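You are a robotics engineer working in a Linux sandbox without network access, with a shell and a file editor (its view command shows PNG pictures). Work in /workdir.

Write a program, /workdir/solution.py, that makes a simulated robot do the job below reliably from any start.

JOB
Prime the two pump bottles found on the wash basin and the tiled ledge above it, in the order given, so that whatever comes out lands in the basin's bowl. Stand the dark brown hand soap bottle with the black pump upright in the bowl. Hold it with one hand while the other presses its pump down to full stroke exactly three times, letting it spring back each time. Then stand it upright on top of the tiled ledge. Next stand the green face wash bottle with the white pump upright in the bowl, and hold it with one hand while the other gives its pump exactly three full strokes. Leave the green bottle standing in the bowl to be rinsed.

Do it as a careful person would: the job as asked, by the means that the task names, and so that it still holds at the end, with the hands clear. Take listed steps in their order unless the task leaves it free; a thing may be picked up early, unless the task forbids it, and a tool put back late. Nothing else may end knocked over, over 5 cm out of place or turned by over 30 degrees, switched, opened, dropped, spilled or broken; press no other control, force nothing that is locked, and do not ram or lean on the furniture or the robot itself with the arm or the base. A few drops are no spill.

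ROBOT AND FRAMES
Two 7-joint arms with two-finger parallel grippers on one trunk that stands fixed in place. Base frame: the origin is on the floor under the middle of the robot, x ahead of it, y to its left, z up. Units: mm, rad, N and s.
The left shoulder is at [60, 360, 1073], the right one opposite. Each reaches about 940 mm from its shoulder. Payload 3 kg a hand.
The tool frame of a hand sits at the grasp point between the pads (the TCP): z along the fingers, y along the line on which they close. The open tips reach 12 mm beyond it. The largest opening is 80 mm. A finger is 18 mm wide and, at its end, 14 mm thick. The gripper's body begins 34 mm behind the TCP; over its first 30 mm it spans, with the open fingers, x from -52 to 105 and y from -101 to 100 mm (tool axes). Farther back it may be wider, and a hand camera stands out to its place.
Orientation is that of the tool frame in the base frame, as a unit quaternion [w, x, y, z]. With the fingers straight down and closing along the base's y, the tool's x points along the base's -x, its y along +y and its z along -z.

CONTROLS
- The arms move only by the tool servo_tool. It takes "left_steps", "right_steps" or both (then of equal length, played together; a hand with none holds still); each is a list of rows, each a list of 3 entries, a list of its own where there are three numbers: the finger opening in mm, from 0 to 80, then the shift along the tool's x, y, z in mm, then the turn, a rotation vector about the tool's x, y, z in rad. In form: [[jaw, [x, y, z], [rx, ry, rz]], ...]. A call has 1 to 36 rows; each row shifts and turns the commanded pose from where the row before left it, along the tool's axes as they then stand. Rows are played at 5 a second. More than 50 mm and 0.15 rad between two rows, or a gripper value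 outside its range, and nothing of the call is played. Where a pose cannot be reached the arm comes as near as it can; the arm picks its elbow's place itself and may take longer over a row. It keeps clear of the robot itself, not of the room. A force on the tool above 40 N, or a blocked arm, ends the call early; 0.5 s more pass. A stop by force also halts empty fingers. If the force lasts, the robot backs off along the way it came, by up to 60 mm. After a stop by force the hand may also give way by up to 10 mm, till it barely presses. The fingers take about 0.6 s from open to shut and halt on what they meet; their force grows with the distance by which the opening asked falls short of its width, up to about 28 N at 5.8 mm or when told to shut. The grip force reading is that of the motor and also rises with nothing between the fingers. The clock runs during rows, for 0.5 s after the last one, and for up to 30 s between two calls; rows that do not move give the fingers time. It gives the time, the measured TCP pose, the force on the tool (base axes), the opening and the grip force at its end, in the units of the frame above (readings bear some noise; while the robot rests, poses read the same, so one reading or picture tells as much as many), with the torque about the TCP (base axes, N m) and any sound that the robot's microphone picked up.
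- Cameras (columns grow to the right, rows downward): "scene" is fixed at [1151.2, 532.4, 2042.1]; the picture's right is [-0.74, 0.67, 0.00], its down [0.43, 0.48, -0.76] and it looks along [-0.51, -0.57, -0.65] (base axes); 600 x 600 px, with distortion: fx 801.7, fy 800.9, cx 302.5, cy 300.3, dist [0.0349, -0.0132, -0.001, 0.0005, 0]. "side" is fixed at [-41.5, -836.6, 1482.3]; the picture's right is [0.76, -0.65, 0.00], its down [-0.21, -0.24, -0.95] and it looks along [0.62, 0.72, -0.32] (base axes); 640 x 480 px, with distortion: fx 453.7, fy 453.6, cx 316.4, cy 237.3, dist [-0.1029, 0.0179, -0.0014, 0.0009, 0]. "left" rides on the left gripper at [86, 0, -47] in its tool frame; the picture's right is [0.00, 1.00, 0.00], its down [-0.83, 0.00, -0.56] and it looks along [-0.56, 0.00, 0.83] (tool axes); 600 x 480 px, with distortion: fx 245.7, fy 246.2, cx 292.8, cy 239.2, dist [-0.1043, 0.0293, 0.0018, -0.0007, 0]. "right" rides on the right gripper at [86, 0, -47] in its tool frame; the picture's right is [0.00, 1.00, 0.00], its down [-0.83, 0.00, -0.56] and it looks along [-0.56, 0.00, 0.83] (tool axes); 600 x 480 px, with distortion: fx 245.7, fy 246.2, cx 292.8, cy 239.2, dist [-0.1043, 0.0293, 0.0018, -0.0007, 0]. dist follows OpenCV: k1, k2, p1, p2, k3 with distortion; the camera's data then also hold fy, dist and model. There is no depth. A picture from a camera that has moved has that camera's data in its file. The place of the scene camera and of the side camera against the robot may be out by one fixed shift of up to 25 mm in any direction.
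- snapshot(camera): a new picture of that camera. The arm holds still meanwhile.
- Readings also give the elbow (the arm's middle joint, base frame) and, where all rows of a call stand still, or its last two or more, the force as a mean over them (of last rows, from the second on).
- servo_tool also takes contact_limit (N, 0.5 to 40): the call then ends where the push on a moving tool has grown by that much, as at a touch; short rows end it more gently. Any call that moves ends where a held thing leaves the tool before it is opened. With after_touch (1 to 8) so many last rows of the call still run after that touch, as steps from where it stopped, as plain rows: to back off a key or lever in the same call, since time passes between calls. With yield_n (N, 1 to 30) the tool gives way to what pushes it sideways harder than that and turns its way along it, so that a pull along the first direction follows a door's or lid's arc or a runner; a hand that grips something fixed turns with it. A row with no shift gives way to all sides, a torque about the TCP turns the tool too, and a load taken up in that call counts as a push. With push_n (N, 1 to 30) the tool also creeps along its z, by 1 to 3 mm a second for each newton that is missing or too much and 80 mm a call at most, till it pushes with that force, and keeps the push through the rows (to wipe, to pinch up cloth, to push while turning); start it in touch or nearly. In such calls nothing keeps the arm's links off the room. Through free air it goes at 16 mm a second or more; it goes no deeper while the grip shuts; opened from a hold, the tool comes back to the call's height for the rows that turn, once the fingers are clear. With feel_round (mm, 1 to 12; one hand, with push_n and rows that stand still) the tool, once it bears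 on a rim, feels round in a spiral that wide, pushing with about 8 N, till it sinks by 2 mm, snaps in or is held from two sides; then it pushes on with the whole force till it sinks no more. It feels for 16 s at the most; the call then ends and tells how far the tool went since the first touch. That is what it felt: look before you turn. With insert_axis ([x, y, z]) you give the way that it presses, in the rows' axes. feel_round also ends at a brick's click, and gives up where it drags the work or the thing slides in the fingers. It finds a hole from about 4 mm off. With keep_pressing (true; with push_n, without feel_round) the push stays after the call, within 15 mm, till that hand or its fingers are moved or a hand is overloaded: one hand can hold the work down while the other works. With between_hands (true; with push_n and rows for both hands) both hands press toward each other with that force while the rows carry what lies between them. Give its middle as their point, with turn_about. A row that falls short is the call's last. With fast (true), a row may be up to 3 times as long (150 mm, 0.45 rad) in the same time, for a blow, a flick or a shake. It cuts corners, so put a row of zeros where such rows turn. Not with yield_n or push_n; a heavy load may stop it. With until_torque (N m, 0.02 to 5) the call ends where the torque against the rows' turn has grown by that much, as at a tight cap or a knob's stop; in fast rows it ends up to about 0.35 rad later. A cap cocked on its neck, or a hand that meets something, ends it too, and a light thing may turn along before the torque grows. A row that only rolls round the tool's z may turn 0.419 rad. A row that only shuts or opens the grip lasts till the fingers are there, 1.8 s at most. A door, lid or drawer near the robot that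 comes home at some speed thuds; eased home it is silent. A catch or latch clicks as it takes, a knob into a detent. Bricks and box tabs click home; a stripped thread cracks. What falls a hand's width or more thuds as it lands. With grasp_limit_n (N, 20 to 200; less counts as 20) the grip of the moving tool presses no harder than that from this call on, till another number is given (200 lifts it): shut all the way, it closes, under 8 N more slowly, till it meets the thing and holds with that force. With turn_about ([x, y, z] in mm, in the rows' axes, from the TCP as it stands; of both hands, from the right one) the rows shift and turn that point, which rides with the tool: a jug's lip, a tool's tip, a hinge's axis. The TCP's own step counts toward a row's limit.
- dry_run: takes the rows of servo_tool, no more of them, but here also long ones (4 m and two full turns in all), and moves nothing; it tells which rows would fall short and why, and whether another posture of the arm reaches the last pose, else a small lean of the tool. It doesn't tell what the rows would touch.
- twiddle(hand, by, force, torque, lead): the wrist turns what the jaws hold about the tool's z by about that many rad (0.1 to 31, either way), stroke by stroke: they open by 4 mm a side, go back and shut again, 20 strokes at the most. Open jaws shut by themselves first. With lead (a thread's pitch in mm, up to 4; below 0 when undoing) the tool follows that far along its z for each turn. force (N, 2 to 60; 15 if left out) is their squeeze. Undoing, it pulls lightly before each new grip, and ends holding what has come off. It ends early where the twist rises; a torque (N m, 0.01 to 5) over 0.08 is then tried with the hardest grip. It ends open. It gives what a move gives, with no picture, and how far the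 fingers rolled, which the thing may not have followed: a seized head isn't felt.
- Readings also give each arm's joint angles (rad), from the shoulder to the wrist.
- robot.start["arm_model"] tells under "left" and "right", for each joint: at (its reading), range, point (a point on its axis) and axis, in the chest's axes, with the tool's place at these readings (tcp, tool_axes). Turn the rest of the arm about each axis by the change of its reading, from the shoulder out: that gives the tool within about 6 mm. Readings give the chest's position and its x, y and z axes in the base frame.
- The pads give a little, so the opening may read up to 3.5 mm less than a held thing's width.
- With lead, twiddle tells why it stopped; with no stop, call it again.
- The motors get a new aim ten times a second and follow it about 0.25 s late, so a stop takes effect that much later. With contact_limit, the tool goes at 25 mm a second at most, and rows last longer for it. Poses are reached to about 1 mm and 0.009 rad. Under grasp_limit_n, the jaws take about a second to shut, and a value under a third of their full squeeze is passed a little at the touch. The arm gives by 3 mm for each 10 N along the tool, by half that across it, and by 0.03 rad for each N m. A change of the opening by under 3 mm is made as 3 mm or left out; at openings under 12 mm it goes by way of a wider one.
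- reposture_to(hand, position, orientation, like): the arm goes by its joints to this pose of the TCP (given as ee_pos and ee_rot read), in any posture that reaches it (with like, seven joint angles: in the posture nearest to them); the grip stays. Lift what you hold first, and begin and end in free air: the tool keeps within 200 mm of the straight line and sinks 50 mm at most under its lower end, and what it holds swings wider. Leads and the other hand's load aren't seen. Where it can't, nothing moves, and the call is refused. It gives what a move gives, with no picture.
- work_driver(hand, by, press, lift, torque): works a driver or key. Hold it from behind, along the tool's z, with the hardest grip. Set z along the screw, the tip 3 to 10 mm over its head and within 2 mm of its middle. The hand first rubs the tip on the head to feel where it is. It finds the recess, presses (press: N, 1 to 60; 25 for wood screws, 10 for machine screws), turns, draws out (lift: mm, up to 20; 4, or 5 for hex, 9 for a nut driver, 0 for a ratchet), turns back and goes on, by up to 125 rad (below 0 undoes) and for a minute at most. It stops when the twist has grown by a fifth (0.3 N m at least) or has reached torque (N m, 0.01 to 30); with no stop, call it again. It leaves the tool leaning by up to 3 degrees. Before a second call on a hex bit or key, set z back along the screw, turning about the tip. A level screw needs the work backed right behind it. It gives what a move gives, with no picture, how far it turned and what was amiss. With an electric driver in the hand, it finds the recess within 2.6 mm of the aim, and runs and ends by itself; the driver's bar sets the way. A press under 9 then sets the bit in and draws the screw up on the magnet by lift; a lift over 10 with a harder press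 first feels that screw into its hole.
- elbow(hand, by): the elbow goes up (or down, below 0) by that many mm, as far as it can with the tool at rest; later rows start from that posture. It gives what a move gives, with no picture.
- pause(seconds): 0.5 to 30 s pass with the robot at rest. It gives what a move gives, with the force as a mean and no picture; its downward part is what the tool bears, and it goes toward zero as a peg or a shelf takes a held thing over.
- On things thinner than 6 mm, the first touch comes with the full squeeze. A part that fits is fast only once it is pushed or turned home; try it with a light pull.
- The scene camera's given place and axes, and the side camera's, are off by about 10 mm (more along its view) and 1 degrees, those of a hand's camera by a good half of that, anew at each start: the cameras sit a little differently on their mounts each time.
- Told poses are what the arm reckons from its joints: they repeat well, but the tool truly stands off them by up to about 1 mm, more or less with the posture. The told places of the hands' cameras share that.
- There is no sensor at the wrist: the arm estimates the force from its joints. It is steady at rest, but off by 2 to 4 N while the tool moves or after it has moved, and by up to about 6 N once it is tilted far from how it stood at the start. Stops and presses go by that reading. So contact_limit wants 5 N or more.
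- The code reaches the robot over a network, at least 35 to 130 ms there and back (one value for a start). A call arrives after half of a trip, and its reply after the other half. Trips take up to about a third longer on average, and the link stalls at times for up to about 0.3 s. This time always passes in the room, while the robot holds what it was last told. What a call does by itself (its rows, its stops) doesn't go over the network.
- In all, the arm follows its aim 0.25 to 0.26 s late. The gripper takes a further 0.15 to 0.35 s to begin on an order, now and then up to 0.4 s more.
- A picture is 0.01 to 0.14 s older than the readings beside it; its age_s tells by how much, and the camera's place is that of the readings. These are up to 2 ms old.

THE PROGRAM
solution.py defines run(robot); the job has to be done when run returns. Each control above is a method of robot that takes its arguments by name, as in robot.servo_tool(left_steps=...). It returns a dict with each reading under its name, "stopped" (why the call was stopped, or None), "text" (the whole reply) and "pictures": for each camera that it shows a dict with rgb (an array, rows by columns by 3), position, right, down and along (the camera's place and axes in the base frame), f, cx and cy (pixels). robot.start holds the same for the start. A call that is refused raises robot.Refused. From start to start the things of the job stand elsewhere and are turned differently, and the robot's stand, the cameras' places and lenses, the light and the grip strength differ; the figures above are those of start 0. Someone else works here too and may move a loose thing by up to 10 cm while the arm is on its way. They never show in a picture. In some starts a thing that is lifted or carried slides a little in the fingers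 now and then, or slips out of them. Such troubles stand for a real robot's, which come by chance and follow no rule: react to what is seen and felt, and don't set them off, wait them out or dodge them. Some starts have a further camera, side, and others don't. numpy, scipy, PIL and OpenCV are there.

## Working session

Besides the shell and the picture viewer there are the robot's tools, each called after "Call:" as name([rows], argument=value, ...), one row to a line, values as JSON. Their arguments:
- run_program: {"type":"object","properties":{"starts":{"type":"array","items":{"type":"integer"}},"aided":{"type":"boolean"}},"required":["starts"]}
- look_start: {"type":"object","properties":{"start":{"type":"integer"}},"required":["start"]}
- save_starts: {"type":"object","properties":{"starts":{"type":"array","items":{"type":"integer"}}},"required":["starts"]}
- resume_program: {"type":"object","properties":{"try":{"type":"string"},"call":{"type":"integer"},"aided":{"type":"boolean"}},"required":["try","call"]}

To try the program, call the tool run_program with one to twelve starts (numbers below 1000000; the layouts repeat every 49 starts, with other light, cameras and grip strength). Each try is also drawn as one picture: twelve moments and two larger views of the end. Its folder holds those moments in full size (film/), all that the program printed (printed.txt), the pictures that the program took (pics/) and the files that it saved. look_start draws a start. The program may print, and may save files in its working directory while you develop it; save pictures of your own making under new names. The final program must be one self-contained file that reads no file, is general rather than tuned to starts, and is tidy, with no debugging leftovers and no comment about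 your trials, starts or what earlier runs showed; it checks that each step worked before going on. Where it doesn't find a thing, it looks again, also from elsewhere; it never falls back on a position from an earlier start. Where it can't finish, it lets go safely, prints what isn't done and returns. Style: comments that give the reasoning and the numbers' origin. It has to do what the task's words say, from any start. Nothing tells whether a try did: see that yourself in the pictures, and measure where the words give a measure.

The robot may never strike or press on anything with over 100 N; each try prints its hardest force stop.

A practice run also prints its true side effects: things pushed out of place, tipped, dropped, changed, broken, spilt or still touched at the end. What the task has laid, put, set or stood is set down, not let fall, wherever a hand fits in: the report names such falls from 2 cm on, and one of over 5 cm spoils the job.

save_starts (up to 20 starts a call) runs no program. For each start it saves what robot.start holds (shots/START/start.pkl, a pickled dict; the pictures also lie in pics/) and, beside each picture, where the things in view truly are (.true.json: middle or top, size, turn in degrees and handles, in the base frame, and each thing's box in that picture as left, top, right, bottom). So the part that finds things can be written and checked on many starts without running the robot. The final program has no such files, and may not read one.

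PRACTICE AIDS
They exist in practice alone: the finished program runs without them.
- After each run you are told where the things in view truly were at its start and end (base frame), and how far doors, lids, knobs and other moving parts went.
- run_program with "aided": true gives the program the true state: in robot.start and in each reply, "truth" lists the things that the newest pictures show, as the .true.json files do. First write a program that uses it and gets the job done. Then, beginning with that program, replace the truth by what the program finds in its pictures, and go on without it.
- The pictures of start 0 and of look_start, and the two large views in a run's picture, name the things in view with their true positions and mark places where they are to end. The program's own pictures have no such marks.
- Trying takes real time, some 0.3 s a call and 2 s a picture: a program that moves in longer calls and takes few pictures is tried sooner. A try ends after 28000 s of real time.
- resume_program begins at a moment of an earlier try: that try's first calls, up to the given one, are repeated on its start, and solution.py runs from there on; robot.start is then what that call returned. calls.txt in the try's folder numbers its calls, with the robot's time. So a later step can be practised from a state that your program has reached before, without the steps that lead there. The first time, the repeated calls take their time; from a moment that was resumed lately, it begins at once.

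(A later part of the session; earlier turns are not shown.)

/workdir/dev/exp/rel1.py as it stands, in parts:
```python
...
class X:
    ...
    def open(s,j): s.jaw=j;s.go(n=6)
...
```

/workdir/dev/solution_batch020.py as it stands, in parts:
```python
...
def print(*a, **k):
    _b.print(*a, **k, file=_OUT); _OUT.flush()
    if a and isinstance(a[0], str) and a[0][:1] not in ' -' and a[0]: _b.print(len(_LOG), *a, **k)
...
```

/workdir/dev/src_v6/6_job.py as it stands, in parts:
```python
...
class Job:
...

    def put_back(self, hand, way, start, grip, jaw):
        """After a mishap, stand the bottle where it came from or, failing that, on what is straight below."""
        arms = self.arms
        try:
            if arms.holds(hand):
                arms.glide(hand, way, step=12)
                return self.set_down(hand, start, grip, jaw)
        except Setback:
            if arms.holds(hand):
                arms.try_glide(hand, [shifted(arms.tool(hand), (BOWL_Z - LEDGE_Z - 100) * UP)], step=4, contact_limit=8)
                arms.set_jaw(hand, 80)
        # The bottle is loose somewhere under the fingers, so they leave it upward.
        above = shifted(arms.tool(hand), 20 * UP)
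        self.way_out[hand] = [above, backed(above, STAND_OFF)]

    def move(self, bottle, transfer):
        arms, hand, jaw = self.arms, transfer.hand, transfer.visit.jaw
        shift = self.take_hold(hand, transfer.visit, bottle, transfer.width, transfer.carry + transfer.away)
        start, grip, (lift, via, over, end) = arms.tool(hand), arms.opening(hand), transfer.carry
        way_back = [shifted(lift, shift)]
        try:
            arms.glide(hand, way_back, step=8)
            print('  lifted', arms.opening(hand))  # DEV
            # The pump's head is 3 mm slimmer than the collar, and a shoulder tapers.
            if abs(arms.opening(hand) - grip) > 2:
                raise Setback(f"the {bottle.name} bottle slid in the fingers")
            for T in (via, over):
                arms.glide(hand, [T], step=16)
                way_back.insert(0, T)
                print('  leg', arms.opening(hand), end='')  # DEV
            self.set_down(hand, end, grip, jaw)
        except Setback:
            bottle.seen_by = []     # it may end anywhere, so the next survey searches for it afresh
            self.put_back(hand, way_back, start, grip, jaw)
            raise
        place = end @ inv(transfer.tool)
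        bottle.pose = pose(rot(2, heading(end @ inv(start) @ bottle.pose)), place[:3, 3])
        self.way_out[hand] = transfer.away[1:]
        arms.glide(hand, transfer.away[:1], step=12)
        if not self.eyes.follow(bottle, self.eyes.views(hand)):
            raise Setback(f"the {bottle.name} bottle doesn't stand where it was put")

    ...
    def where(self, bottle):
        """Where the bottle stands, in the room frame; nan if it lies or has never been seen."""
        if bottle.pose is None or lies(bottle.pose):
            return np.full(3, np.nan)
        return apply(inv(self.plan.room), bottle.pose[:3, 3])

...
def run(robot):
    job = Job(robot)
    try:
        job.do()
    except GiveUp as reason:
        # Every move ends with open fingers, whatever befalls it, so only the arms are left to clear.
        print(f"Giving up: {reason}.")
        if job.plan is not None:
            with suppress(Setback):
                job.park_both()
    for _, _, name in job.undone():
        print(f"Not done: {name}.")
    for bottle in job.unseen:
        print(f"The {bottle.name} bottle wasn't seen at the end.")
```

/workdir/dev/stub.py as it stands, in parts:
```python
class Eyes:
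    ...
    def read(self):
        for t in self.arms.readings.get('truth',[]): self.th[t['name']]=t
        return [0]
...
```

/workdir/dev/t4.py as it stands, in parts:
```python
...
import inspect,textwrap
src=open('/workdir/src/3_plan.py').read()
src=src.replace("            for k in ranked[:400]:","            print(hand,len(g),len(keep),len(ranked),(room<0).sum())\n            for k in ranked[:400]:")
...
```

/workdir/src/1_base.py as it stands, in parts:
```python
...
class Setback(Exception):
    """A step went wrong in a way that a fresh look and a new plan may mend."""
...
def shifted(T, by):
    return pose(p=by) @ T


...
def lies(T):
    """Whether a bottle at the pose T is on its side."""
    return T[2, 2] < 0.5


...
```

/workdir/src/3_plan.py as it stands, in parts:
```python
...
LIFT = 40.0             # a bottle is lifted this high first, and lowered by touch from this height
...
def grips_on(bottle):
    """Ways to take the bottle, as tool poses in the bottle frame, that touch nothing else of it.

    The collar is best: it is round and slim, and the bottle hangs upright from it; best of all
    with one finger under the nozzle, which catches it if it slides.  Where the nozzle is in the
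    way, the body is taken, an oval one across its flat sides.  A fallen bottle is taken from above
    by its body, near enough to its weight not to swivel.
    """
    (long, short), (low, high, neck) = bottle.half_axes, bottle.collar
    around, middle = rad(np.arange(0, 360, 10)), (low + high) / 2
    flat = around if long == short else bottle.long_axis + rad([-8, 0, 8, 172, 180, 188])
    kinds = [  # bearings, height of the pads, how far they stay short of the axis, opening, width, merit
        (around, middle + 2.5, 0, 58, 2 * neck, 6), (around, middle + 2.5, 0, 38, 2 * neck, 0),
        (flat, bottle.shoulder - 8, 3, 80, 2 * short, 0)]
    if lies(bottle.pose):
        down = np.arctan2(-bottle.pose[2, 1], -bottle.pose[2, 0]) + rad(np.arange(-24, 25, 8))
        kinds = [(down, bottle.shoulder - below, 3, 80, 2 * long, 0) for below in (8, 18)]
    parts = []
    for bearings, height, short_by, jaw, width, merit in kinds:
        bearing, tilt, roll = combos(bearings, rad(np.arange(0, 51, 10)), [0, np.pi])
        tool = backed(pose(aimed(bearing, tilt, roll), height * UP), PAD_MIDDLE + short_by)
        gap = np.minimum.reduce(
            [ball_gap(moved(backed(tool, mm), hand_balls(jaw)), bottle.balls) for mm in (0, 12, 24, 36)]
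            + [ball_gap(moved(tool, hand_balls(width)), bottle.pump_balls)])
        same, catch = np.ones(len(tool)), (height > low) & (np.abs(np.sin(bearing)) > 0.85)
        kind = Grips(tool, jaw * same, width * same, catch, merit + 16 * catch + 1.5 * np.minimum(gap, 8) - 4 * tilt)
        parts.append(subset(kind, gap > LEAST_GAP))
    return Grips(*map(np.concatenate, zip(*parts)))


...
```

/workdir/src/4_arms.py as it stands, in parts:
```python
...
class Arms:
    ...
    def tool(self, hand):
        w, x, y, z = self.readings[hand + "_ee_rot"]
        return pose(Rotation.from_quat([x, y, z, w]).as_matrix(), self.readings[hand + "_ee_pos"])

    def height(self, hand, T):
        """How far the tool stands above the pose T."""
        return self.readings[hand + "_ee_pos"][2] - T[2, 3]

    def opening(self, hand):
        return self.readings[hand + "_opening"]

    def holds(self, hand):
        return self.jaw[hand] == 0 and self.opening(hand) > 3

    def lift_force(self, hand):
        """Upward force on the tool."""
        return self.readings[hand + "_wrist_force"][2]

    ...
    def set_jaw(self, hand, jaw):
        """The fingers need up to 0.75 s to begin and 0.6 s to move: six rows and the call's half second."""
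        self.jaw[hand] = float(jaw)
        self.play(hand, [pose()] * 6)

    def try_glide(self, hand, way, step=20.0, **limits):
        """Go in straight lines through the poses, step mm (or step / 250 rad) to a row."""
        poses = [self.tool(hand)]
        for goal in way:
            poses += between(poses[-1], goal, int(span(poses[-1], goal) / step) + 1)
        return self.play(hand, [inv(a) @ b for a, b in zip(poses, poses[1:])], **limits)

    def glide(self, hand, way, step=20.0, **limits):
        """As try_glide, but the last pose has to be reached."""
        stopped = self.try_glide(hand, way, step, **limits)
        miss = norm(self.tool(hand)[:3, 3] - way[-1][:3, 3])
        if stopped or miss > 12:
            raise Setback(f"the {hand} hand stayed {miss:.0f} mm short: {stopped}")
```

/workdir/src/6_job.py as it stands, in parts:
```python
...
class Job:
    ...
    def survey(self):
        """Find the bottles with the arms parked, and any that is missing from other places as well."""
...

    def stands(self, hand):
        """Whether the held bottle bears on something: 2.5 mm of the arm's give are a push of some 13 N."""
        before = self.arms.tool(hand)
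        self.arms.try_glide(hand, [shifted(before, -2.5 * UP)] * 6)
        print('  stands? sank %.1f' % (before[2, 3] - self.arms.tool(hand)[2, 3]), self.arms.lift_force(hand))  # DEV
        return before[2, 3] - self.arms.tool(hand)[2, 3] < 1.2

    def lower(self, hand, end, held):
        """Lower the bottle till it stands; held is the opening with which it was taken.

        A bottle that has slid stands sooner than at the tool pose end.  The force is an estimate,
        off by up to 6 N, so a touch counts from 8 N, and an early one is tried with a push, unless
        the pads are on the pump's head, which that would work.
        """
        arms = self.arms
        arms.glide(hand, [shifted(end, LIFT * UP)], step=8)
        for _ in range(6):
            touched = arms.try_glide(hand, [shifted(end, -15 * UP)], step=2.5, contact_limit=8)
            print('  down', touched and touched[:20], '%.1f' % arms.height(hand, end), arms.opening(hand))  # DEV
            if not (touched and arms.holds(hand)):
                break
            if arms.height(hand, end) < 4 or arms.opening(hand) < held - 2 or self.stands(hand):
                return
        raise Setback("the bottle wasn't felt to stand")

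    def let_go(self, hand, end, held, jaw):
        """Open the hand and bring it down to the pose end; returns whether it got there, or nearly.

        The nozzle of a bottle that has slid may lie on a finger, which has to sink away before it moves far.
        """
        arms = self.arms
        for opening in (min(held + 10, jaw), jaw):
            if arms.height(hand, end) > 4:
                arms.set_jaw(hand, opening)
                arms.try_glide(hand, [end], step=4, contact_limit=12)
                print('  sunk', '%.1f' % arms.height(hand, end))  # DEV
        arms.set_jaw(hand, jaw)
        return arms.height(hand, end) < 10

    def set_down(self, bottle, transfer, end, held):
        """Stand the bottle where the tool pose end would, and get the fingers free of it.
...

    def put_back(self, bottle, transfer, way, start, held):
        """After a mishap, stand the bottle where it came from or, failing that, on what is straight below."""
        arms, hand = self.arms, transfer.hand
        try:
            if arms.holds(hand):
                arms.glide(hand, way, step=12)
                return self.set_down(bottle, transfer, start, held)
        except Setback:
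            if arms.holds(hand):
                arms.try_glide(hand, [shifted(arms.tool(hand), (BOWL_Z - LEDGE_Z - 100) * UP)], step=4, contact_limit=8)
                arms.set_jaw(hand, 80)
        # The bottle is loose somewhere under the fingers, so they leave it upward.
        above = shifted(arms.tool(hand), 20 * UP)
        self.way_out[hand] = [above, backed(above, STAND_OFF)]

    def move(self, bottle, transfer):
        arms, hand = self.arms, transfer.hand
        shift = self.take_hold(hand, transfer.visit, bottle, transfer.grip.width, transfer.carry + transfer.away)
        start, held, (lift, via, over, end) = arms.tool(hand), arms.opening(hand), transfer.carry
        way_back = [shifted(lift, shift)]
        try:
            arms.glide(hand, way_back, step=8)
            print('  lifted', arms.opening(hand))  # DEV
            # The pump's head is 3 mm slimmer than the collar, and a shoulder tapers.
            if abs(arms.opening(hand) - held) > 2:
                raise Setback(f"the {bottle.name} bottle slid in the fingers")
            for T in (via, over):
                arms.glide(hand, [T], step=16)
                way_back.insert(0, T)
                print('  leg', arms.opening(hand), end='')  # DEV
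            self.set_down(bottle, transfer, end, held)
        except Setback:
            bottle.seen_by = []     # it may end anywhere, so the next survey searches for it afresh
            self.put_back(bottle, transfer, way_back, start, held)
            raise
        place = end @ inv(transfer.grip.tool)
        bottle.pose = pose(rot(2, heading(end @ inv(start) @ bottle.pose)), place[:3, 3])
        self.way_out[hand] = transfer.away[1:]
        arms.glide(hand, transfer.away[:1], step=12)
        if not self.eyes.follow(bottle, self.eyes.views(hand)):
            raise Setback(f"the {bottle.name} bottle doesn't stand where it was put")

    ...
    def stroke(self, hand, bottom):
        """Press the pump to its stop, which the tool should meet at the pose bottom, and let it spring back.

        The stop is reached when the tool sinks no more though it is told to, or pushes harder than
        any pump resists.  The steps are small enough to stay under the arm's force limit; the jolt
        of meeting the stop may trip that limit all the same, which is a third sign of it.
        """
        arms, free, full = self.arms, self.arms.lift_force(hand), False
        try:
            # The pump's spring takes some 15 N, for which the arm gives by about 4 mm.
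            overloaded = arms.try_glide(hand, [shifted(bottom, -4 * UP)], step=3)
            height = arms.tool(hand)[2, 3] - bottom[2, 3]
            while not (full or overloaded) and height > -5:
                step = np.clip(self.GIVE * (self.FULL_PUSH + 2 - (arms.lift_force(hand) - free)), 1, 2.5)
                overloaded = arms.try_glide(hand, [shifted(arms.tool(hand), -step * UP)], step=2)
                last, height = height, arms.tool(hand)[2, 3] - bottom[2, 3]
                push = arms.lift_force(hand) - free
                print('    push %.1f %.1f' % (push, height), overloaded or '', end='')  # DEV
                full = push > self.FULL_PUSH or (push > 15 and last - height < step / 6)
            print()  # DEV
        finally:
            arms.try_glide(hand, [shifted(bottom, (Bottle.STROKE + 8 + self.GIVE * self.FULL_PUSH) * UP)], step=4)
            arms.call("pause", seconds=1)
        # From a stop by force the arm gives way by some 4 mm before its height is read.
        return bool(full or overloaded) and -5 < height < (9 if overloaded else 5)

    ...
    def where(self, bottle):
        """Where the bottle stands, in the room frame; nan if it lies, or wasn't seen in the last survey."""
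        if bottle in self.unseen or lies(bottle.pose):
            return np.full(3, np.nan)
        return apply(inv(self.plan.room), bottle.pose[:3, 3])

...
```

```bash
cd /workdir && cp -r src dev/src_levelled && cp dev/src_v6/*.py src/ && python3 - <<'EOF'
def sub(p,*pairs):
    s=open(p).read()
    for a,b in pairs:
        assert s.count(a)==1,(p,a,s.count(a));s=s.replace(a,b)
    open(p,'w').write(s)
sub('src/4_arms.py',('''    def opening(self, hand):''','''    def height(self, hand, T):
        """How far the tool stands above the pose T."""
        return self.readings[hand + "_ee_pos"][2] - T[2, 3]

    def opening(self, hand):'''))
sub('src/3_plan.py',('''        same, catch = np.ones(len(tool)), (height > low) & (np.abs(np.sin(bearing)) > 0.85)
''','''        # A finger (18 mm) only just fits between collar and nozzle (20 mm).  It may slip in there and
        # stay wedged, unless it slants too steeply for that or only its tip is under the nozzle.
        wedges = (np.cos(bearing) < 0.1) & (tilt < rad(25))
        same, catch = np.ones(len(tool)), (height > low) & (np.abs(np.sin(bearing)) > 0.85) & ~wedges
'''))
s=open('src/6_job.py').read()
a=s.index("    def stands(");b=s.index("    def put_back(")
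new='''    def stands(self, hand):
        """Whether the held bottle bears on something: 2.5 mm of the arm's give are a push of some 13 N."""
        before = self.arms.tool(hand)
        self.arms.try_glide(hand, [shifted(before, -2.5 * UP)] * 6)
        print('  stands? sank %.1f' % -self.arms.height(hand, before), self.arms.lift_force(hand))  # DEV
        return self.arms.height(hand, before) > -1.2

    def let_go(self, hand, end, held, jaw):
        """Open the hand and, if the bottle has slid, bring it down to the pose end.

        The nozzle may then lie on a finger, which has to sink away before it moves far.  If that
        finger comes to rest on the collar's edge, it gets another try with the hand wide open.
        """
        arms = self.arms
        for opening in (min(held + 10, jaw), jaw):
            if arms.height(hand, end) > 4:
                arms.set_jaw(hand, opening)
                arms.try_glide(hand, [end], step=4, contact_limit=12)
                print('  sunk', '%.1f' % arms.height(hand, end))  # DEV
        arms.set_jaw(hand, jaw)

    def set_down(self, hand, end, held, jaw):
        """Lower the bottle till it stands and let go; held is the opening with which it was taken.

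        A bottle that has slid stands sooner than at the tool pose end.  The force is an estimate,
        off by up to 6 N, so a touch counts from 8 N, and an early one is tried with a push, unless
        the pads are on the pump's head, which that would work.
        """
        arms = self.arms
        arms.glide(hand, [shifted(end, LIFT * UP)], step=8)
        for _ in range(6):
            touched = arms.try_glide(hand, [shifted(end, -15 * UP)], step=2.5, contact_limit=8)
            print('  down', touched and touched[:20], '%.1f' % arms.height(hand, end), arms.opening(hand))  # DEV
            if not (touched and arms.holds(hand)):
                break
            if arms.height(hand, end) <= 4 or arms.opening(hand) < held - 2 or self.stands(hand):
                return self.let_go(hand, end, held, jaw)
        raise Setback("the bottle wasn't felt to stand")

'''
s=s[:a]+new+s[b:];open('src/6_job.py','w').write(s)
sub('src/6_job.py',
("def put_back(self, hand, way, start, grip, jaw)","def put_back(self, hand, way, start, held, jaw)"),
("self.set_down(hand, start, grip, jaw)","self.set_down(hand, start, held, jaw)"),
("start, grip, (lift","start, held, (lift"),("arms.opening(hand) - grip)","arms.opening(hand) - held)"),
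("self.set_down(hand, end, grip, jaw)","self.set_down(hand, end, held, jaw)"),
("way_back, start, grip, jaw)","way_back, start, held, jaw)"),
("            height = arms.tool(hand)[2, 3] - bottom[2, 3]\n","            height = arms.height(hand, bottom)\n"),
("height, arms.tool(hand)[2, 3] - bottom[2, 3]\n","height, arms.height(hand, bottom)\n"),
('''nan if it lies or has never been seen."""
        if bottle.pose is None or lies(bottle.pose):''','''nan if it lies, or wasn't seen in the last survey."""
        if bottle in self.unseen or lies(bottle.pose):'''),
('''    for bottle in job.unseen:
        print(f"The {bottle.name} bottle wasn't seen at the end.")
''',''))
EOF
diff -r dev/src_v6 src; cat src/5_a_room.py src/5_b_bottles.py
```

```text
diff -r dev/src_v6/3_plan.py src/3_plan.py
65c65,68
<         same, catch = np.ones(len(tool)), (height > low) & (np.abs(np.sin(bearing)) > 0.85)
---
>         # A finger (18 mm) only just fits between collar and nozzle (20 mm).  It may slip in there and
>         # stay wedged, unless it slants too steeply for that or only its tip is under the nozzle.
>         wedges = (np.cos(bearing) < 0.1) & (tilt < rad(25))
>         same, catch = np.ones(len(tool)), (height > low) & (np.abs(np.sin(bearing)) > 0.85) & ~wedges
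diff -r dev/src_v6/4_arms.py src/4_arms.py
28a29,32
>     def height(self, hand, T):
>         """How far the tool stands above the pose T."""
>         return self.readings[hand + "_ee_pos"][2] - T[2, 3]
> 
diff -r dev/src_v6/6_job.py src/6_job.py
133,134c133,134
<         print('  stands? sank %.1f' % (before[2, 3] - self.arms.tool(hand)[2, 3]), self.arms.lift_force(hand))  # DEV
<         return before[2, 3] - self.arms.tool(hand)[2, 3] < 1.2
---
>         print('  stands? sank %.1f' % -self.arms.height(hand, before), self.arms.lift_force(hand))  # DEV
>         return self.arms.height(hand, before) > -1.2
136,137c136,137
<     def set_down(self, hand, end, grip, jaw):
<         """Lower the bottle till it stands and let go, leaving the open hand at the pose end.
---
>     def let_go(self, hand, end, held, jaw):
>         """Open the hand and, if the bottle has slid, bring it down to the pose end.
139,141c139,155
<         A bottle that has slid stands sooner.  The force is an estimate, off by up to 6 N, so a touch
<         counts from 8 N, and an early one is tried with a push, unless the pads are on the pump's
<         head, which that would work.
---
>         The nozzle may then lie on a finger, which has to sink away before it moves far.  If that
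>         finger comes to rest on the collar's edge, it gets another try with the hand wide open.
>         """
>         arms = self.arms
>         for opening in (min(held + 10, jaw), jaw):
>             if arms.height(hand, end) > 4:
>                 arms.set_jaw(hand, opening)
>                 arms.try_glide(hand, [end], step=4, contact_limit=12)
>                 print('  sunk', '%.1f' % arms.height(hand, end))  # DEV
>         arms.set_jaw(hand, jaw)
> 
>     def set_down(self, hand, end, held, jaw):
>         """Lower the bottle till it stands and let go; held is the opening with which it was taken.
> 
>         A bottle that has slid stands sooner than at the tool pose end.  The force is an estimate,
>         off by up to 6 N, so a touch counts from 8 N, and an early one is tried with a push, unless
>         the pads are on the pump's head, which that would work.
147,148c161
<             early = arms.tool(hand)[2, 3] - end[2, 3] > 4
<             print('  down', touched and touched[:20], '%.1f' % (arms.tool(hand)[2, 3] - end[2, 3]), arms.opening(hand))  # DEV
---
>             print('  down', touched and touched[:20], '%.1f' % arms.height(hand, end), arms.opening(hand))  # DEV
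151,157c164,165
<             if not early or arms.opening(hand) < grip - 2 or self.stands(hand):
<                 if early:
<                     # The nozzle may have come to lie on a finger, which has to sink away before it moves far.
<                     arms.set_jaw(hand, min(jaw, grip + 10))
<                     arms.try_glide(hand, [end], step=4, contact_limit=12)
<                     print('  sunk', '%.1f' % (arms.tool(hand)[2, 3] - end[2, 3]))  # DEV
<                 return arms.set_jaw(hand, jaw)
---
>             if arms.height(hand, end) <= 4 or arms.opening(hand) < held - 2 or self.stands(hand):
>                 return self.let_go(hand, end, held, jaw)
160c168
<     def put_back(self, hand, way, start, grip, jaw):
---
>     def put_back(self, hand, way, start, held, jaw):
166c174
<                 return self.set_down(hand, start, grip, jaw)
---
>                 return self.set_down(hand, start, held, jaw)
178c186
<         start, grip, (lift, via, over, end) = arms.tool(hand), arms.opening(hand), transfer.carry
---
>         start, held, (lift, via, over, end) = arms.tool(hand), arms.opening(hand), transfer.carry
184c192
<             if abs(arms.opening(hand) - grip) > 2:
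---
>             if abs(arms.opening(hand) - held) > 2:
190c198
<             self.set_down(hand, end, grip, jaw)
---
>             self.set_down(hand, end, held, jaw)
193c201
<             self.put_back(hand, way_back, start, grip, jaw)
---
>             self.put_back(hand, way_back, start, held, jaw)
227c235
<             height = arms.tool(hand)[2, 3] - bottom[2, 3]
---
>             height = arms.height(hand, bottom)
231c239
<                 last, height = height, arms.tool(hand)[2, 3] - bottom[2, 3]
---
>                 last, height = height, arms.height(hand, bottom)
268,269c276,277
<         """Where the bottle stands, in the room frame; nan if it lies or has never been seen."""
<         if bottle.pose is None or lies(bottle.pose):
---
>         """Where the bottle stands, in the room frame; nan if it lies, or wasn't seen in the last survey."""
>         if bottle in self.unseen or lies(bottle.pose):
339,340d346
<     for bottle in job.unseen:
<         print(f"The {bottle.name} bottle wasn't seen at the end.")

# ------------------------------------------------- cameras, and finding the room

class View:
    """One picture, its camera, and how the arms stood when it was taken."""

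    def __init__(self, camera, picture, arms):
        self.camera = camera
        self.robot = np.concatenate([robot_balls(hand, arms.joints(hand), arms.opening(hand))[0] for hand in HANDS])
        self.own_marks = placed(arms.tool(camera), pad_marks(arms.opening(camera))) if camera in HANDS else MARKS[:0]
        u, _, vt = np.linalg.svd(np.c_[picture["right"], picture["down"], picture["along"]])
        self.told = self.pose = pose(u @ vt, picture["position"])
        self.focal = np.array([picture["f"], picture.get("fy", picture["f"])])
        self.centre = np.array([picture["cx"], picture["cy"]])
        self.dist = np.array(picture.get("dist", np.zeros(5)), float)
        # Most of a bathroom is white, so its brighter pixels set the white balance.
        rgb = cv2.GaussianBlur(picture["rgb"].astype("f4"), (0, 0), 0.7)
        some = rgb[::4, ::4].reshape(-1, 3)
        self.rgb = rgb / np.median(some[some.sum(1) >= np.median(some.sum(1))], 0)
        self.grey = self.rgb.mean(2)
        self.size = np.array(self.grey.shape[::-1])

    def correct(self, error):
        """error is the camera's shift (mm) and turn (rad) on its mount, in its own axes."""
        self.pose = self.told @ pose(Rotation.from_rotvec(error[3:]).as_matrix(), error[:3])

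    def pixels(self, points):
        """Where points fall in the picture; those behind the camera fall far outside."""
        P = (points - self.pose[:3, 3]) @ self.pose[:3, :3]
        depth = np.maximum(P[..., 2], 0.3 * norm(P, axis=-1))
        x, y, (k1, k2, p1, p2, k3) = P[..., 0] / depth, P[..., 1] / depth, self.dist
        r = np.minimum(x * x + y * y, 4)
        gain = 1 + r * (k1 + r * (k2 + r * k3)) + 1e3 * (P[..., 2] < 0)
        bent = np.stack([x * gain + 2 * p1 * x * y + p2 * (r + 2 * x * x),
                         y * gain + 2 * p2 * x * y + p1 * (r + 2 * y * y)], -1)
        return bent * self.focal + self.centre

    def shows(self, pixels):
        return np.all((pixels > 1) & (pixels < self.size - 2), -1)

    def sample(self, image, pixels):
        """The image's values at the pixels, and nan outside the picture."""
        values = map_coordinates(image, np.moveaxis(pixels[..., ::-1], -1, 0), order=1)
        return np.where(self.shows(pixels), values, np.nan)


def edge(start, end, dark_side, count):
    """Marks along a straight edge: rows of place, direction, and the way to its darker side."""
    return np.stack(np.broadcast_arrays(np.linspace(start, end, count), unit(np.subtract(end, start)), dark_side), 1)


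DRAIN_MARKS = np.stack([ring(31, 764, 12) + (*DRAIN, 0), np.cross(UP, ring(1, 0, 12)), -ring(1, 0, 12)], 1)
# Edges that stand out against what lies behind them, in the room frame.
MARKS = np.concatenate([
    DRAIN_MARKS,
    edge((-199, -270, 871), (-199, 270, 871), (-1, 0, 0), 16),      # the basin's front and sides
    edge((-170, 300, 872), (250, 300, 872), (0, 1, 0), 13),
    edge((-170, -300.8, 872), (250, -300.8, 872), (0, -1, 0), 13),
    edge((-260, 489, 863), (200, 489, 863), (0, -1, 0), 8),         # the counter's end and front
    edge((-282, 500, 846), (-282, 800, 846), (-1, 0, 0), 6),
    edge((454, -240, 1270), (454, 290, 1270), (0, 0, 1), 14)])      # the mirror frame's lower edge
# How far the cameras may be off: the task's figures, with the fixed cameras' 25 mm shift added in.
HAND_CAMERA_ERROR = np.array([3, 3, 6, 0.007, 0.007, 0.007])
FIXED_CAMERA_ERROR = np.array([18, 18, 25, 0.015, 0.015, 0.015])


def pad_marks(jaw):
    """The seams between the dark pads and the white fingers, in the tool frame."""
    y = jaw / 2
    pad = np.concatenate([edge((9.1, y + 8.9, -4), (9.1, y + 8.9, 7), (0, -1, 0), 4),
                          edge((6, y + 7.9, -4.9), (-6, y + 7.9, -4.9), (0, -1, 0), 4)])
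    return np.r_[pad, pad * (1, -1, 1)]


def placed(T, marks):
    return marks @ T[:3, :3].T + np.outer((1, 0, 0), T[:3, 3])


def contrast(view, poses, marks, width=16):
    """For the marks at each pose, by how much they are darker on their dark side; no one mark counts much."""
    light, dark = (view.sample(view.grey, view.pixels(apply(poses, marks[:, 0] + mm * marks[:, 2])))
                   for mm in (-width, width))
    return np.nansum(np.clip(light - dark, -0.2, 0.35), -1)


def rough_room(views):
    """Try every place within reach as the drain, then every turn of the room about the best ones."""
    x, y = combos(np.arange(150, 900, 10), np.arange(-750, 751, 10))
    drains, to_middle = np.c_[x, y, 0 * x], pose(p=(*-DRAIN, 0))
    best = np.argsort(-sum(contrast(view, pose(p=drains) @ to_middle, DRAIN_MARKS) for view in views))[:400]
    which, turn = combos(best, rad(np.arange(-90, 91, 3)))
    rooms = pose(rot(2, turn), drains[which]) @ to_middle
    return rooms[np.argmax(sum(contrast(view, rooms, MARKS) for view in views))]


def rough_shift(views, room):
    """The shift of the views' camera on its mount that best fits the pads or, without any, the room."""
    on_hand = views[0].camera in HANDS
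    step, width = (1.0, 1.2) if on_hand else (7.0, 10)
    shifts = step * np.stack(combos(np.arange(-12, 13), np.arange(-12, 13), np.arange(-18, 19, 2)), 1)
    scores = sum(contrast(view, pose(p=view.pose[:3, 3] - apply(view.told, shifts)),
                          view.own_marks if on_hand else placed(room, MARKS), width) - norm(shifts, axis=1) / step / 40
                 for view in views)
    return shifts[np.argmax(scores)]


def match_marks(view, marks, reach):
    """Look across each mark, up to reach pixels, for the sharpest step from light to dark.

    Returns the pixels found, nan where there is none, and the edges' normals in the picture.
    """
    place, along, dark = (view.pixels(marks[:, 0] + offset) for offset in (0, marks[:, 1], marks[:, 2]))
    along = unit(along - place + 1e-9)
    normal = along[:, ::-1] * (1, -1)
    normal *= np.sign(((dark - place) * normal).sum(1, keepdims=True))
    steps = np.arange(-reach - 1, reach + 1.1, 0.2)
    profile = sum(view.sample(view.grey, (place + side * along)[:, None] + steps[:, None] * normal[:, None])
                  for side in (-1.5, 0, 1.5)) / 3
    steps = steps[5:-5]
    drop = np.nan_to_num(profile[:, :-10] - profile[:, 10:]) * (1 - 0.3 * (steps / reach) ** 2)
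    step = np.where(drop.max(1) > 0.05, steps[drop.argmax(1)], np.nan)
    return place + step[:, None] * normal, normal


def fit_room(views, room):
    """Fit the room's pose and every camera's error to the marks, narrowing the search round by round.

    The pads tie a hand's camera to its tool; the room's known heights then give the camera's tilt.
    Returns the room, the errors by camera, and for each view which of its marks agree.
    """
    cameras = sorted({view.camera for view in views})
    scale = np.array([HAND_CAMERA_ERROR if camera in HANDS else FIXED_CAMERA_ERROR for camera in cameras])

    def unpack(x):
        errors = dict(zip(cameras, x[3:].reshape(-1, 6) * scale))
        for view in views:
            view.correct(errors[view.camera])
        at = room @ pose(rot(2, x[2] / 30), (10 * x[0], 10 * x[1], 0))
        return at, errors, [np.r_[placed(at, MARKS), view.own_marks] for view in views]

    def misses(x):
        return [((view.pixels(marks[:, 0]) - seen) * normal).sum(1)
                for view, marks, (seen, normal) in zip(views, unpack(x)[2], matches)]

    def residuals(x):
        """Marks that caught another edge count less and less (Cauchy's loss); the errors are held near 0."""
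        miss, soft = np.nan_to_num(np.concatenate(misses(x))), 0.3 * reach
        return np.r_[np.sign(miss) * soft * np.sqrt(np.log1p((miss / soft) ** 2)), x[3:]]

    x = np.zeros(3 + scale.size)
    unpack(x)
    for i, camera in enumerate(cameras):
        x[3 + 6 * i:6 + 6 * i] = rough_shift([view for view in views if view.camera == camera], room) / scale[i, :3]
    for reach in (9, 6, 4, 2.5, 2.5):
        matches = [match_marks(view, marks, reach) for view, marks in zip(views, unpack(x)[2])]
        x = least_squares(residuals, x, max_nfev=12).x
    fit_room.last = misses(x), matches  # DEV
    return *unpack(x)[:2], [np.abs(miss) < 1.2 for miss in misses(x)]

# ------------------------------------------------------- finding the bottles
# A bottle is told by its colour.  Every pose in which one can stand or lie is tried roughly;
# at the best ones its outline is drawn over each view, and moved and turned till it fits.

def darkness(rgb):
    """1 on the soap bottle, which is at most 0.3 as bright as the white around it, and 0 on that white."""
    return np.clip((0.68 - rgb.mean(-1)) / 0.32, 0, 1)


def greenness(rgb):
    """1 on the face wash bottle, whose green tops its red and blue by a quarter, and 0 on what is grey."""
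    red, green, blue = np.moveaxis(rgb, -1, 0)
    return np.clip(((green - np.maximum(red, blue)) / (green + 0.05) - 0.02) / 0.1, 0, 1)


def turned(*rings):
    """Points round a convex part, from (z, radius) or (z, long, short) rings."""
    return np.concatenate([ring(1, z, 24) * (radii[0], radii[-1], 1) for z, *radii in rings])


def spout(*stations):
    """A bent nozzle as convex pieces, from (x, z, radius) stations."""
    balls = [r * np.r_[np.eye(3), -np.eye(3)] + (x, 0, z) for x, z, r in stations]
    return [np.r_[a, b] for a, b in zip(balls, balls[1:])]


def sticker(radius, first, last, low, high):
    """The lower and upper edge of a label on a round body, between two bearings in degrees."""
    a = rad(np.linspace(first, last, 40))
    return np.array([np.c_[radius * np.cos(a), radius * np.sin(a), np.full(40, z)] for z in (low, high)])


# The bottles' outlines as close pictures show them, in the bottle frame.
# The pump has the body's colour (1) or hasn't (0); labels never have it.
Looks = namedtuple("Looks", "colour body pump pump_colour labels")
LOOKS = {
    "hand soap": Looks(
        darkness,
        turned((0, 32.7, 23.1), (98, 32.7, 23.1), (105, 30.3, 22), (112, 23, 18.3), (118, 13.5)) @ rot(2, rad(28)),
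        [turned((118, 13.7), (137.5, 13.7)), turned((137, 7.5), (145, 7.5)), turned((145, 3.5), (155, 3.5)),
         turned((150, 4), (162.7, 12.9), (164.7, 11)), *spout((10, 161.8, 4.3), (33, 160.8, 3.4), (39, 157.3, 3.2))],
        1, []),
    "face wash": Looks(
        greenness,
        turned((0, 31.2), (90, 31.2), (97, 29.5), (105.5, 24), (113.5, 15)),
        [turned((113.5, 14.3), (129, 14.3)), turned((129, 4), (146, 4)), turned((146, 6), (151, 13), (158, 13)),
         *spout((10, 155, 4), (36, 152, 3))],
        0, [sticker(31.2, -60, 60, 11, 79), sticker(31.2, 92, 152, 20, 43)])}


def in_sight(view, room, points):
    """Whether the view shows the points (n, 3): nothing of the robot about them, no fitting well before them."""
    eye = view.pose[:3, 3]
    reach, rays = norm(points - eye, axis=1, keepdims=True), unit(points - eye)
    centres, radii = view.robot[:, :3] - eye, view.robot[:, 3] + 3.5     # the balls miss the gripper's corners
    depth = rays @ centres.T
    robot = ((centres ** 2).sum(1) - depth ** 2 < radii ** 2) & (depth > radii) & (depth < reach + 60)
    rays = (rays @ room[:3, :3] + 1e-9)[:, None]
    middle = (FITTINGS[:, :3] - apply(inv(room), eye)) / rays
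    half = (FITTINGS[:, 3:6] + FITTINGS[:, 6:] * (1, 1, 0)) / np.abs(rays)
    enter, leave = (middle - half).max(2), (middle + half).min(2)
    fitting = (0 < enter) & (enter < np.minimum(leave, reach - 45))
    return view.shows(view.pixels(points)) & ~robot.any(1) & ~fitting.any(1)


def resting_poses(room, bottle):
    """Poses in which the bottle can stand, 8 mm apart, or lie, 15 mm apart: in the bowl, on deck and ledge."""
    poses, radius = [], bottle.half_axes[1]
    for (u0, u1), (v0, v1), z in [((-88, 97), (-144, 145), BOWL_Z), ((176, 273), (-280, 281), DECK_Z),
                                  ((304, 465), (-480, 385), LEDGE_Z)]:
        poses.append(pose(p=np.stack(combos(np.arange(u0, u1, 8), np.arange(v0, v1, 8), [z]), 1)))
        *middle, swing = combos(np.arange(u0, u1, 15), np.arange(v0, v1, 15), [z + radius], rad(np.arange(0, 360, 20)))
        poses.append(pose(aimed(swing, 0, 0), np.stack(middle, 1)) @ pose(p=(0, 0, -60)))
    return room @ np.concatenate(poses)


def rough_scores(view, room, bottle, poses):
    """By how much the bottle's colour is stronger where its body would be than on both sides of that."""
    (long, short), total = bottle.half_axes, 0
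    offsets = np.array([-long - 16, -0.7 * short, 0, 0.7 * short, long + 16])[:, None, None]
    for z in (25, 55, 85, 100):
        axis = apply(poses, [z * UP])[:, 0]
        pixels = view.pixels(axis + offsets * unit(np.cross(axis - view.pose[:3, 3], poses[:, :3, 2]))).astype("f4")
        rgb = cv2.remap(view.rgb, pixels, None, cv2.INTER_LINEAR, borderMode=cv2.BORDER_REPLICATE)
        colour = LOOKS[bottle.name].colour(rgb / rgb.mean(2).max(0).clip(0.3, 1)[:, None])
        score = (colour[1:4].mean(0) - colour[[0, 4]].mean(0)) / 4
        score[score != 0] *= in_sight(view, room, axis[score != 0])
        total += score
    return total


TURNS = rad(np.arange(0, 360, 5))
Sighting = namedtuple("Sighting", "gain pose doubts cameras")


class Patch:
    """The part of a view round a bottle pose T, redrawn without distortion, square to the line of sight."""

    SIZE, STEP = 160, 1.5       # pixels, and mm to a pixel

    def __init__(self, view, room, bottle, T):
        self.looks, self.T, self.camera, self.eye = LOOKS[bottle.name], T, view.camera, view.pose[:3, 3]
        self.middle = apply(T, bottle.middle)
        self.range, sight = norm(self.middle - self.eye), unit(self.middle - self.eye)
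        right = unit(np.cross(sight, UP) + 1e-9)
        self.axes = np.c_[right, np.cross(sight, right), sight]
        offsets = (np.arange(self.SIZE) - self.SIZE / 2) * self.STEP
        points = self.middle + offsets[:, None, None] * self.axes[:, 1] + offsets[:, None] * right
        shown = in_sight(view, room, points[2::4, 2::4].reshape(-1, 3)).reshape(self.SIZE // 4, -1)
        rgb = cv2.remap(view.rgb, view.pixels(points).astype("f4"), None, cv2.INTER_LINEAR)
        self.shown = cv2.erode(np.kron(shown, np.ones((4, 4))).astype("f4"), np.ones((3, 3)))
        self.colour = self.looks.colour(rgb / np.percentile(rgb.mean(2)[self.shown >= self.shown.max()], 70).clip(0.3))
        self.grain = max(self.range / view.focal[0] / self.STEP, 0.5)       # the size of the camera's pixels
        # After fit_room a hand's camera aims true to 0.004 rad and a fixed one to 0.008; sizes hold to 3 %.
        error = self.range * np.array([0.004, 0.004, 0.03] if view.camera in HANDS else [0.008, 0.008, 0.05])
        self.weight = np.diag([0, 0, error[0] ** -2])
        self.weight[:2, :2] = (self.axes / error)[:2] @ (self.axes / error)[:2].T

    def posed(self, shift, turn):
        """T shifted along x and y, swung round by shift[2] mm at its ends, and turned about its own axis."""
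        swing = pose(rot(2, shift[2] / 80), self.middle + (*shift[:2], 0)) @ pose(p=-self.middle)
        return swing @ self.T @ pose(rot(2, turn))

    def corners(self, T, points):
        """Where points of the bottle at T fall, in thirds of a pixel with four binary places, as OpenCV draws."""
        P = (apply(T, points) - self.eye) @ self.axes
        return np.int32(16 * (3 * (P[:, :2] / np.maximum(P[:, 2:], 10) * self.range / self.STEP + self.SIZE / 2) + 1))

    def drawn(self, T):
        """The colour that the patch would have if the bottle stood at the pose T."""
        image, looks, eye = np.zeros((3 * self.SIZE,) * 2, np.uint8), self.looks, apply(inv(T), self.eye)
        body = [(cv2.convexHull(self.corners(T, looks.body)), 1)]
        for label in looks.labels:
            facing = ((eye - label[0]) * label[0])[:, :2].sum(1) > 0
            if facing.any():
                body.append((self.corners(T, np.r_[label[0, facing], label[1, facing][::-1]]), 0))
        pump = [(cv2.convexHull(self.corners(T, part)), looks.pump_colour) for part in looks.pump]
        for outline, value in body + pump if eye[2] > looks.body[-1, 2] else pump + body:
            cv2.fillPoly(image, [outline], 255 * value, shift=4)
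        return cv2.GaussianBlur(cv2.blur(image, (3, 3))[1::3, 1::3].astype("f4") / 255, (0, 0), self.grain)

    def gain(self, shift=(0, 0, 0), turn=0):
        """By how much the bottle, shifted and turned from T, lessens the squared misfit; and the most that it could."""
        drawn = self.drawn(self.posed(shift, turn))
        shown = drawn * self.shown / self.grain
        return np.array([np.vdot(shown, 2 * self.colour - drawn), np.vdot(shown, drawn)])

    def best_shift(self, turn):
        """For a standing bottle a swing would be just another turn, and is left out."""
        free = np.eye(3)[:3 if lies(self.T) else 2]
        options = dict(initial_simplex=5 * np.eye(len(free) + 1, len(free)), xatol=0.3, fatol=np.inf)
        return minimize(lambda x: -self.gain(x @ free, turn)[0], np.zeros(len(free)), method="Nelder-Mead",
                        options=options).x @ free

    def gains(self):
        """The gain for each of the TURNS; the best shift changes little within an eighth of a turn."""
        shifts = [self.best_shift(turn) for turn in TURNS[::9]]
        return np.array([self.gain(shifts[round(i / 9) % 8], turn)[0] for i, turn in enumerate(TURNS)])


class Eyes:
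    """Takes the pictures, and keeps the room's pose and the cameras' errors."""

    AGREES = 0.66       # share of a drawn bottle that has to agree; highlights and print cost up to a quarter
    ENOUGH = 500        # how much of it has to be in sight: the farthest view of a whole bottle gives about 1200

    def __init__(self, arms):
        self.arms, self.room = arms, None
        self.first_views = [View(camera, picture, arms) for camera, picture in arms.readings["pictures"].items()]
        self.errors = {view.camera: np.zeros(6) for view in self.first_views}

    def views(self, *cameras):
        """New views from these cameras, or from all."""
        views = [View(camera, self.arms.picture(camera), self.arms) for camera in cameras or self.errors]
        for view in views:
            view.correct(self.errors[view.camera])
        return views

    def find_room(self, views):
        """Fit the room and the cameras; it counts as found if the hands' cameras agree on 30 of its marks."""
        room, errors, agree = fit_room(views, rough_room([view for view in views if view.camera in HANDS]))
        found = sum(marks[:len(MARKS)].sum() for view, marks in zip(views, agree) if view.camera in HANDS) >= 30
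        print('  room', [(v.camera[:2], int(o[:len(MARKS)].sum()), int(o[len(MARKS):].sum())) for v, o in zip(views, agree)])  # DEV
        if found:
            self.room, self.errors = room, errors
        return found

    def patches(self, bottle, views, T):
        patches = [Patch(view, self.room, bottle, T) for view in views]
        return [patch for patch in patches if patch.gain()[1] > self.ENOUGH]

    def fit(self, patches, doubts, error):
        """Fit the bottle to each patch, whose place is good to error mm; None unless most of them agree.

        Not every view shows the nozzle or a label, so the doubts that earlier views have raised
        against each of the TURNS are added in.
        """
        agreeing, total = [], 0
        self.last = []  # DEV
        for patch in patches:
            gains = patch.gains()
            turn = TURNS[np.argmax(gains)]
            shift = patch.best_shift(turn)
            gain, most = patch.gain(shift, turn)
            total += gain
            self.last.append('%.0f:q%.2f/%.0f,%.0f,%.0f' % (patch.range, gain / (most + 1e-9), most, norm(shift[:2] @ patch.axes[:2, :2]), np.degrees(wrap(turn))))  # DEV
            if gain > self.AGREES * max(most, self.ENOUGH) and norm(shift[:2] @ patch.axes[:2, :2]) < max(error, 25):
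                agreeing.append(patch)
                doubts = doubts - gains
        print('    fit', patches and patches[0].looks.colour.__name__, 'lying' if patches and lies(patches[0].T) else '', '%.0f' % total, *self.last)  # DEV
        if 2 * len(agreeing) < max(len(patches), 1):
            return None
        best = np.argmin(doubts)
        shift = np.linalg.solve(sum(patch.weight for patch in agreeing) + np.eye(3) / error ** 2,
                                sum(patch.weight @ patch.best_shift(TURNS[best]) for patch in agreeing))
        # The cap lets one clear sight of the nozzle from near by overrule all earlier views.
        doubts = np.minimum(np.roll(doubts - doubts[best], -best), 200)
        return Sighting(total, agreeing[0].posed(shift, TURNS[best]), doubts, [patch.camera for patch in agreeing])

    def fit_near(self, bottle, views, T):
        """The rough score tells only to half a length where a fallen bottle's ends are, so that is fitted twice."""
        for error in (80, 20) if lies(T) else (20,):
            sighting = self.fit(self.patches(bottle, views, T), 0 * TURNS, error)
            if not sighting:
                return None
            T = sighting.pose
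        return sighting

    @staticmethod
    def note(bottle, sighting):
        """A bottle that is missed keeps its last pose, to be steered clear of."""
        bottle.seen_by = []
        if sighting:
            _, bottle.pose, bottle.doubts, bottle.seen_by = sighting
        return bool(sighting)

    def follow(self, bottle, views):
        """Whether the bottle is still where it was; None if no view shows that place."""
        patches = self.patches(bottle, views, bottle.pose)
        return self.note(bottle, self.fit(patches, bottle.doubts, error=4)) if patches else None

    def find(self, bottle, views):
        """Look for the bottle where it was last seen, else in the likeliest of all poses.

        From afar a fallen bottle can pass for a standing one, or for one that lies the other way
        round, so poses that score nearly as well as the first to fit get their try too.  So does
        the last pose of a bottle that was missed there, since a glare can mislead a single view.
        """
        if bottle.seen_by and self.follow(bottle, views):
            return True
        poses = resting_poses(self.room, bottle)
        ends = apply(poses, [0 * UP, bottle.top * UP])
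        scores = sum(rough_scores(view, self.room, bottle, poses) for view in views)
        sightings, least = [], 0.5
        if bottle.pose is not None:
            sightings.append(self.fit_near(bottle, views, bottle.pose))
        for _ in range(6):
            i = np.argmax(scores)
            print('    try %.2f' % scores[i], end='')  # DEV
            sighting = scores[i] > least and self.fit_near(bottle, views, poses[i])
            if sighting:
                sightings.append(sighting)
                least = max(least, 0.8 * scores[i])
            scores[norm(ends - ends[i], axis=2).max(1) < 70] = 0
        return self.note(bottle, max(filter(None, sightings), key=lambda sighting: sighting.gain, default=None))
```

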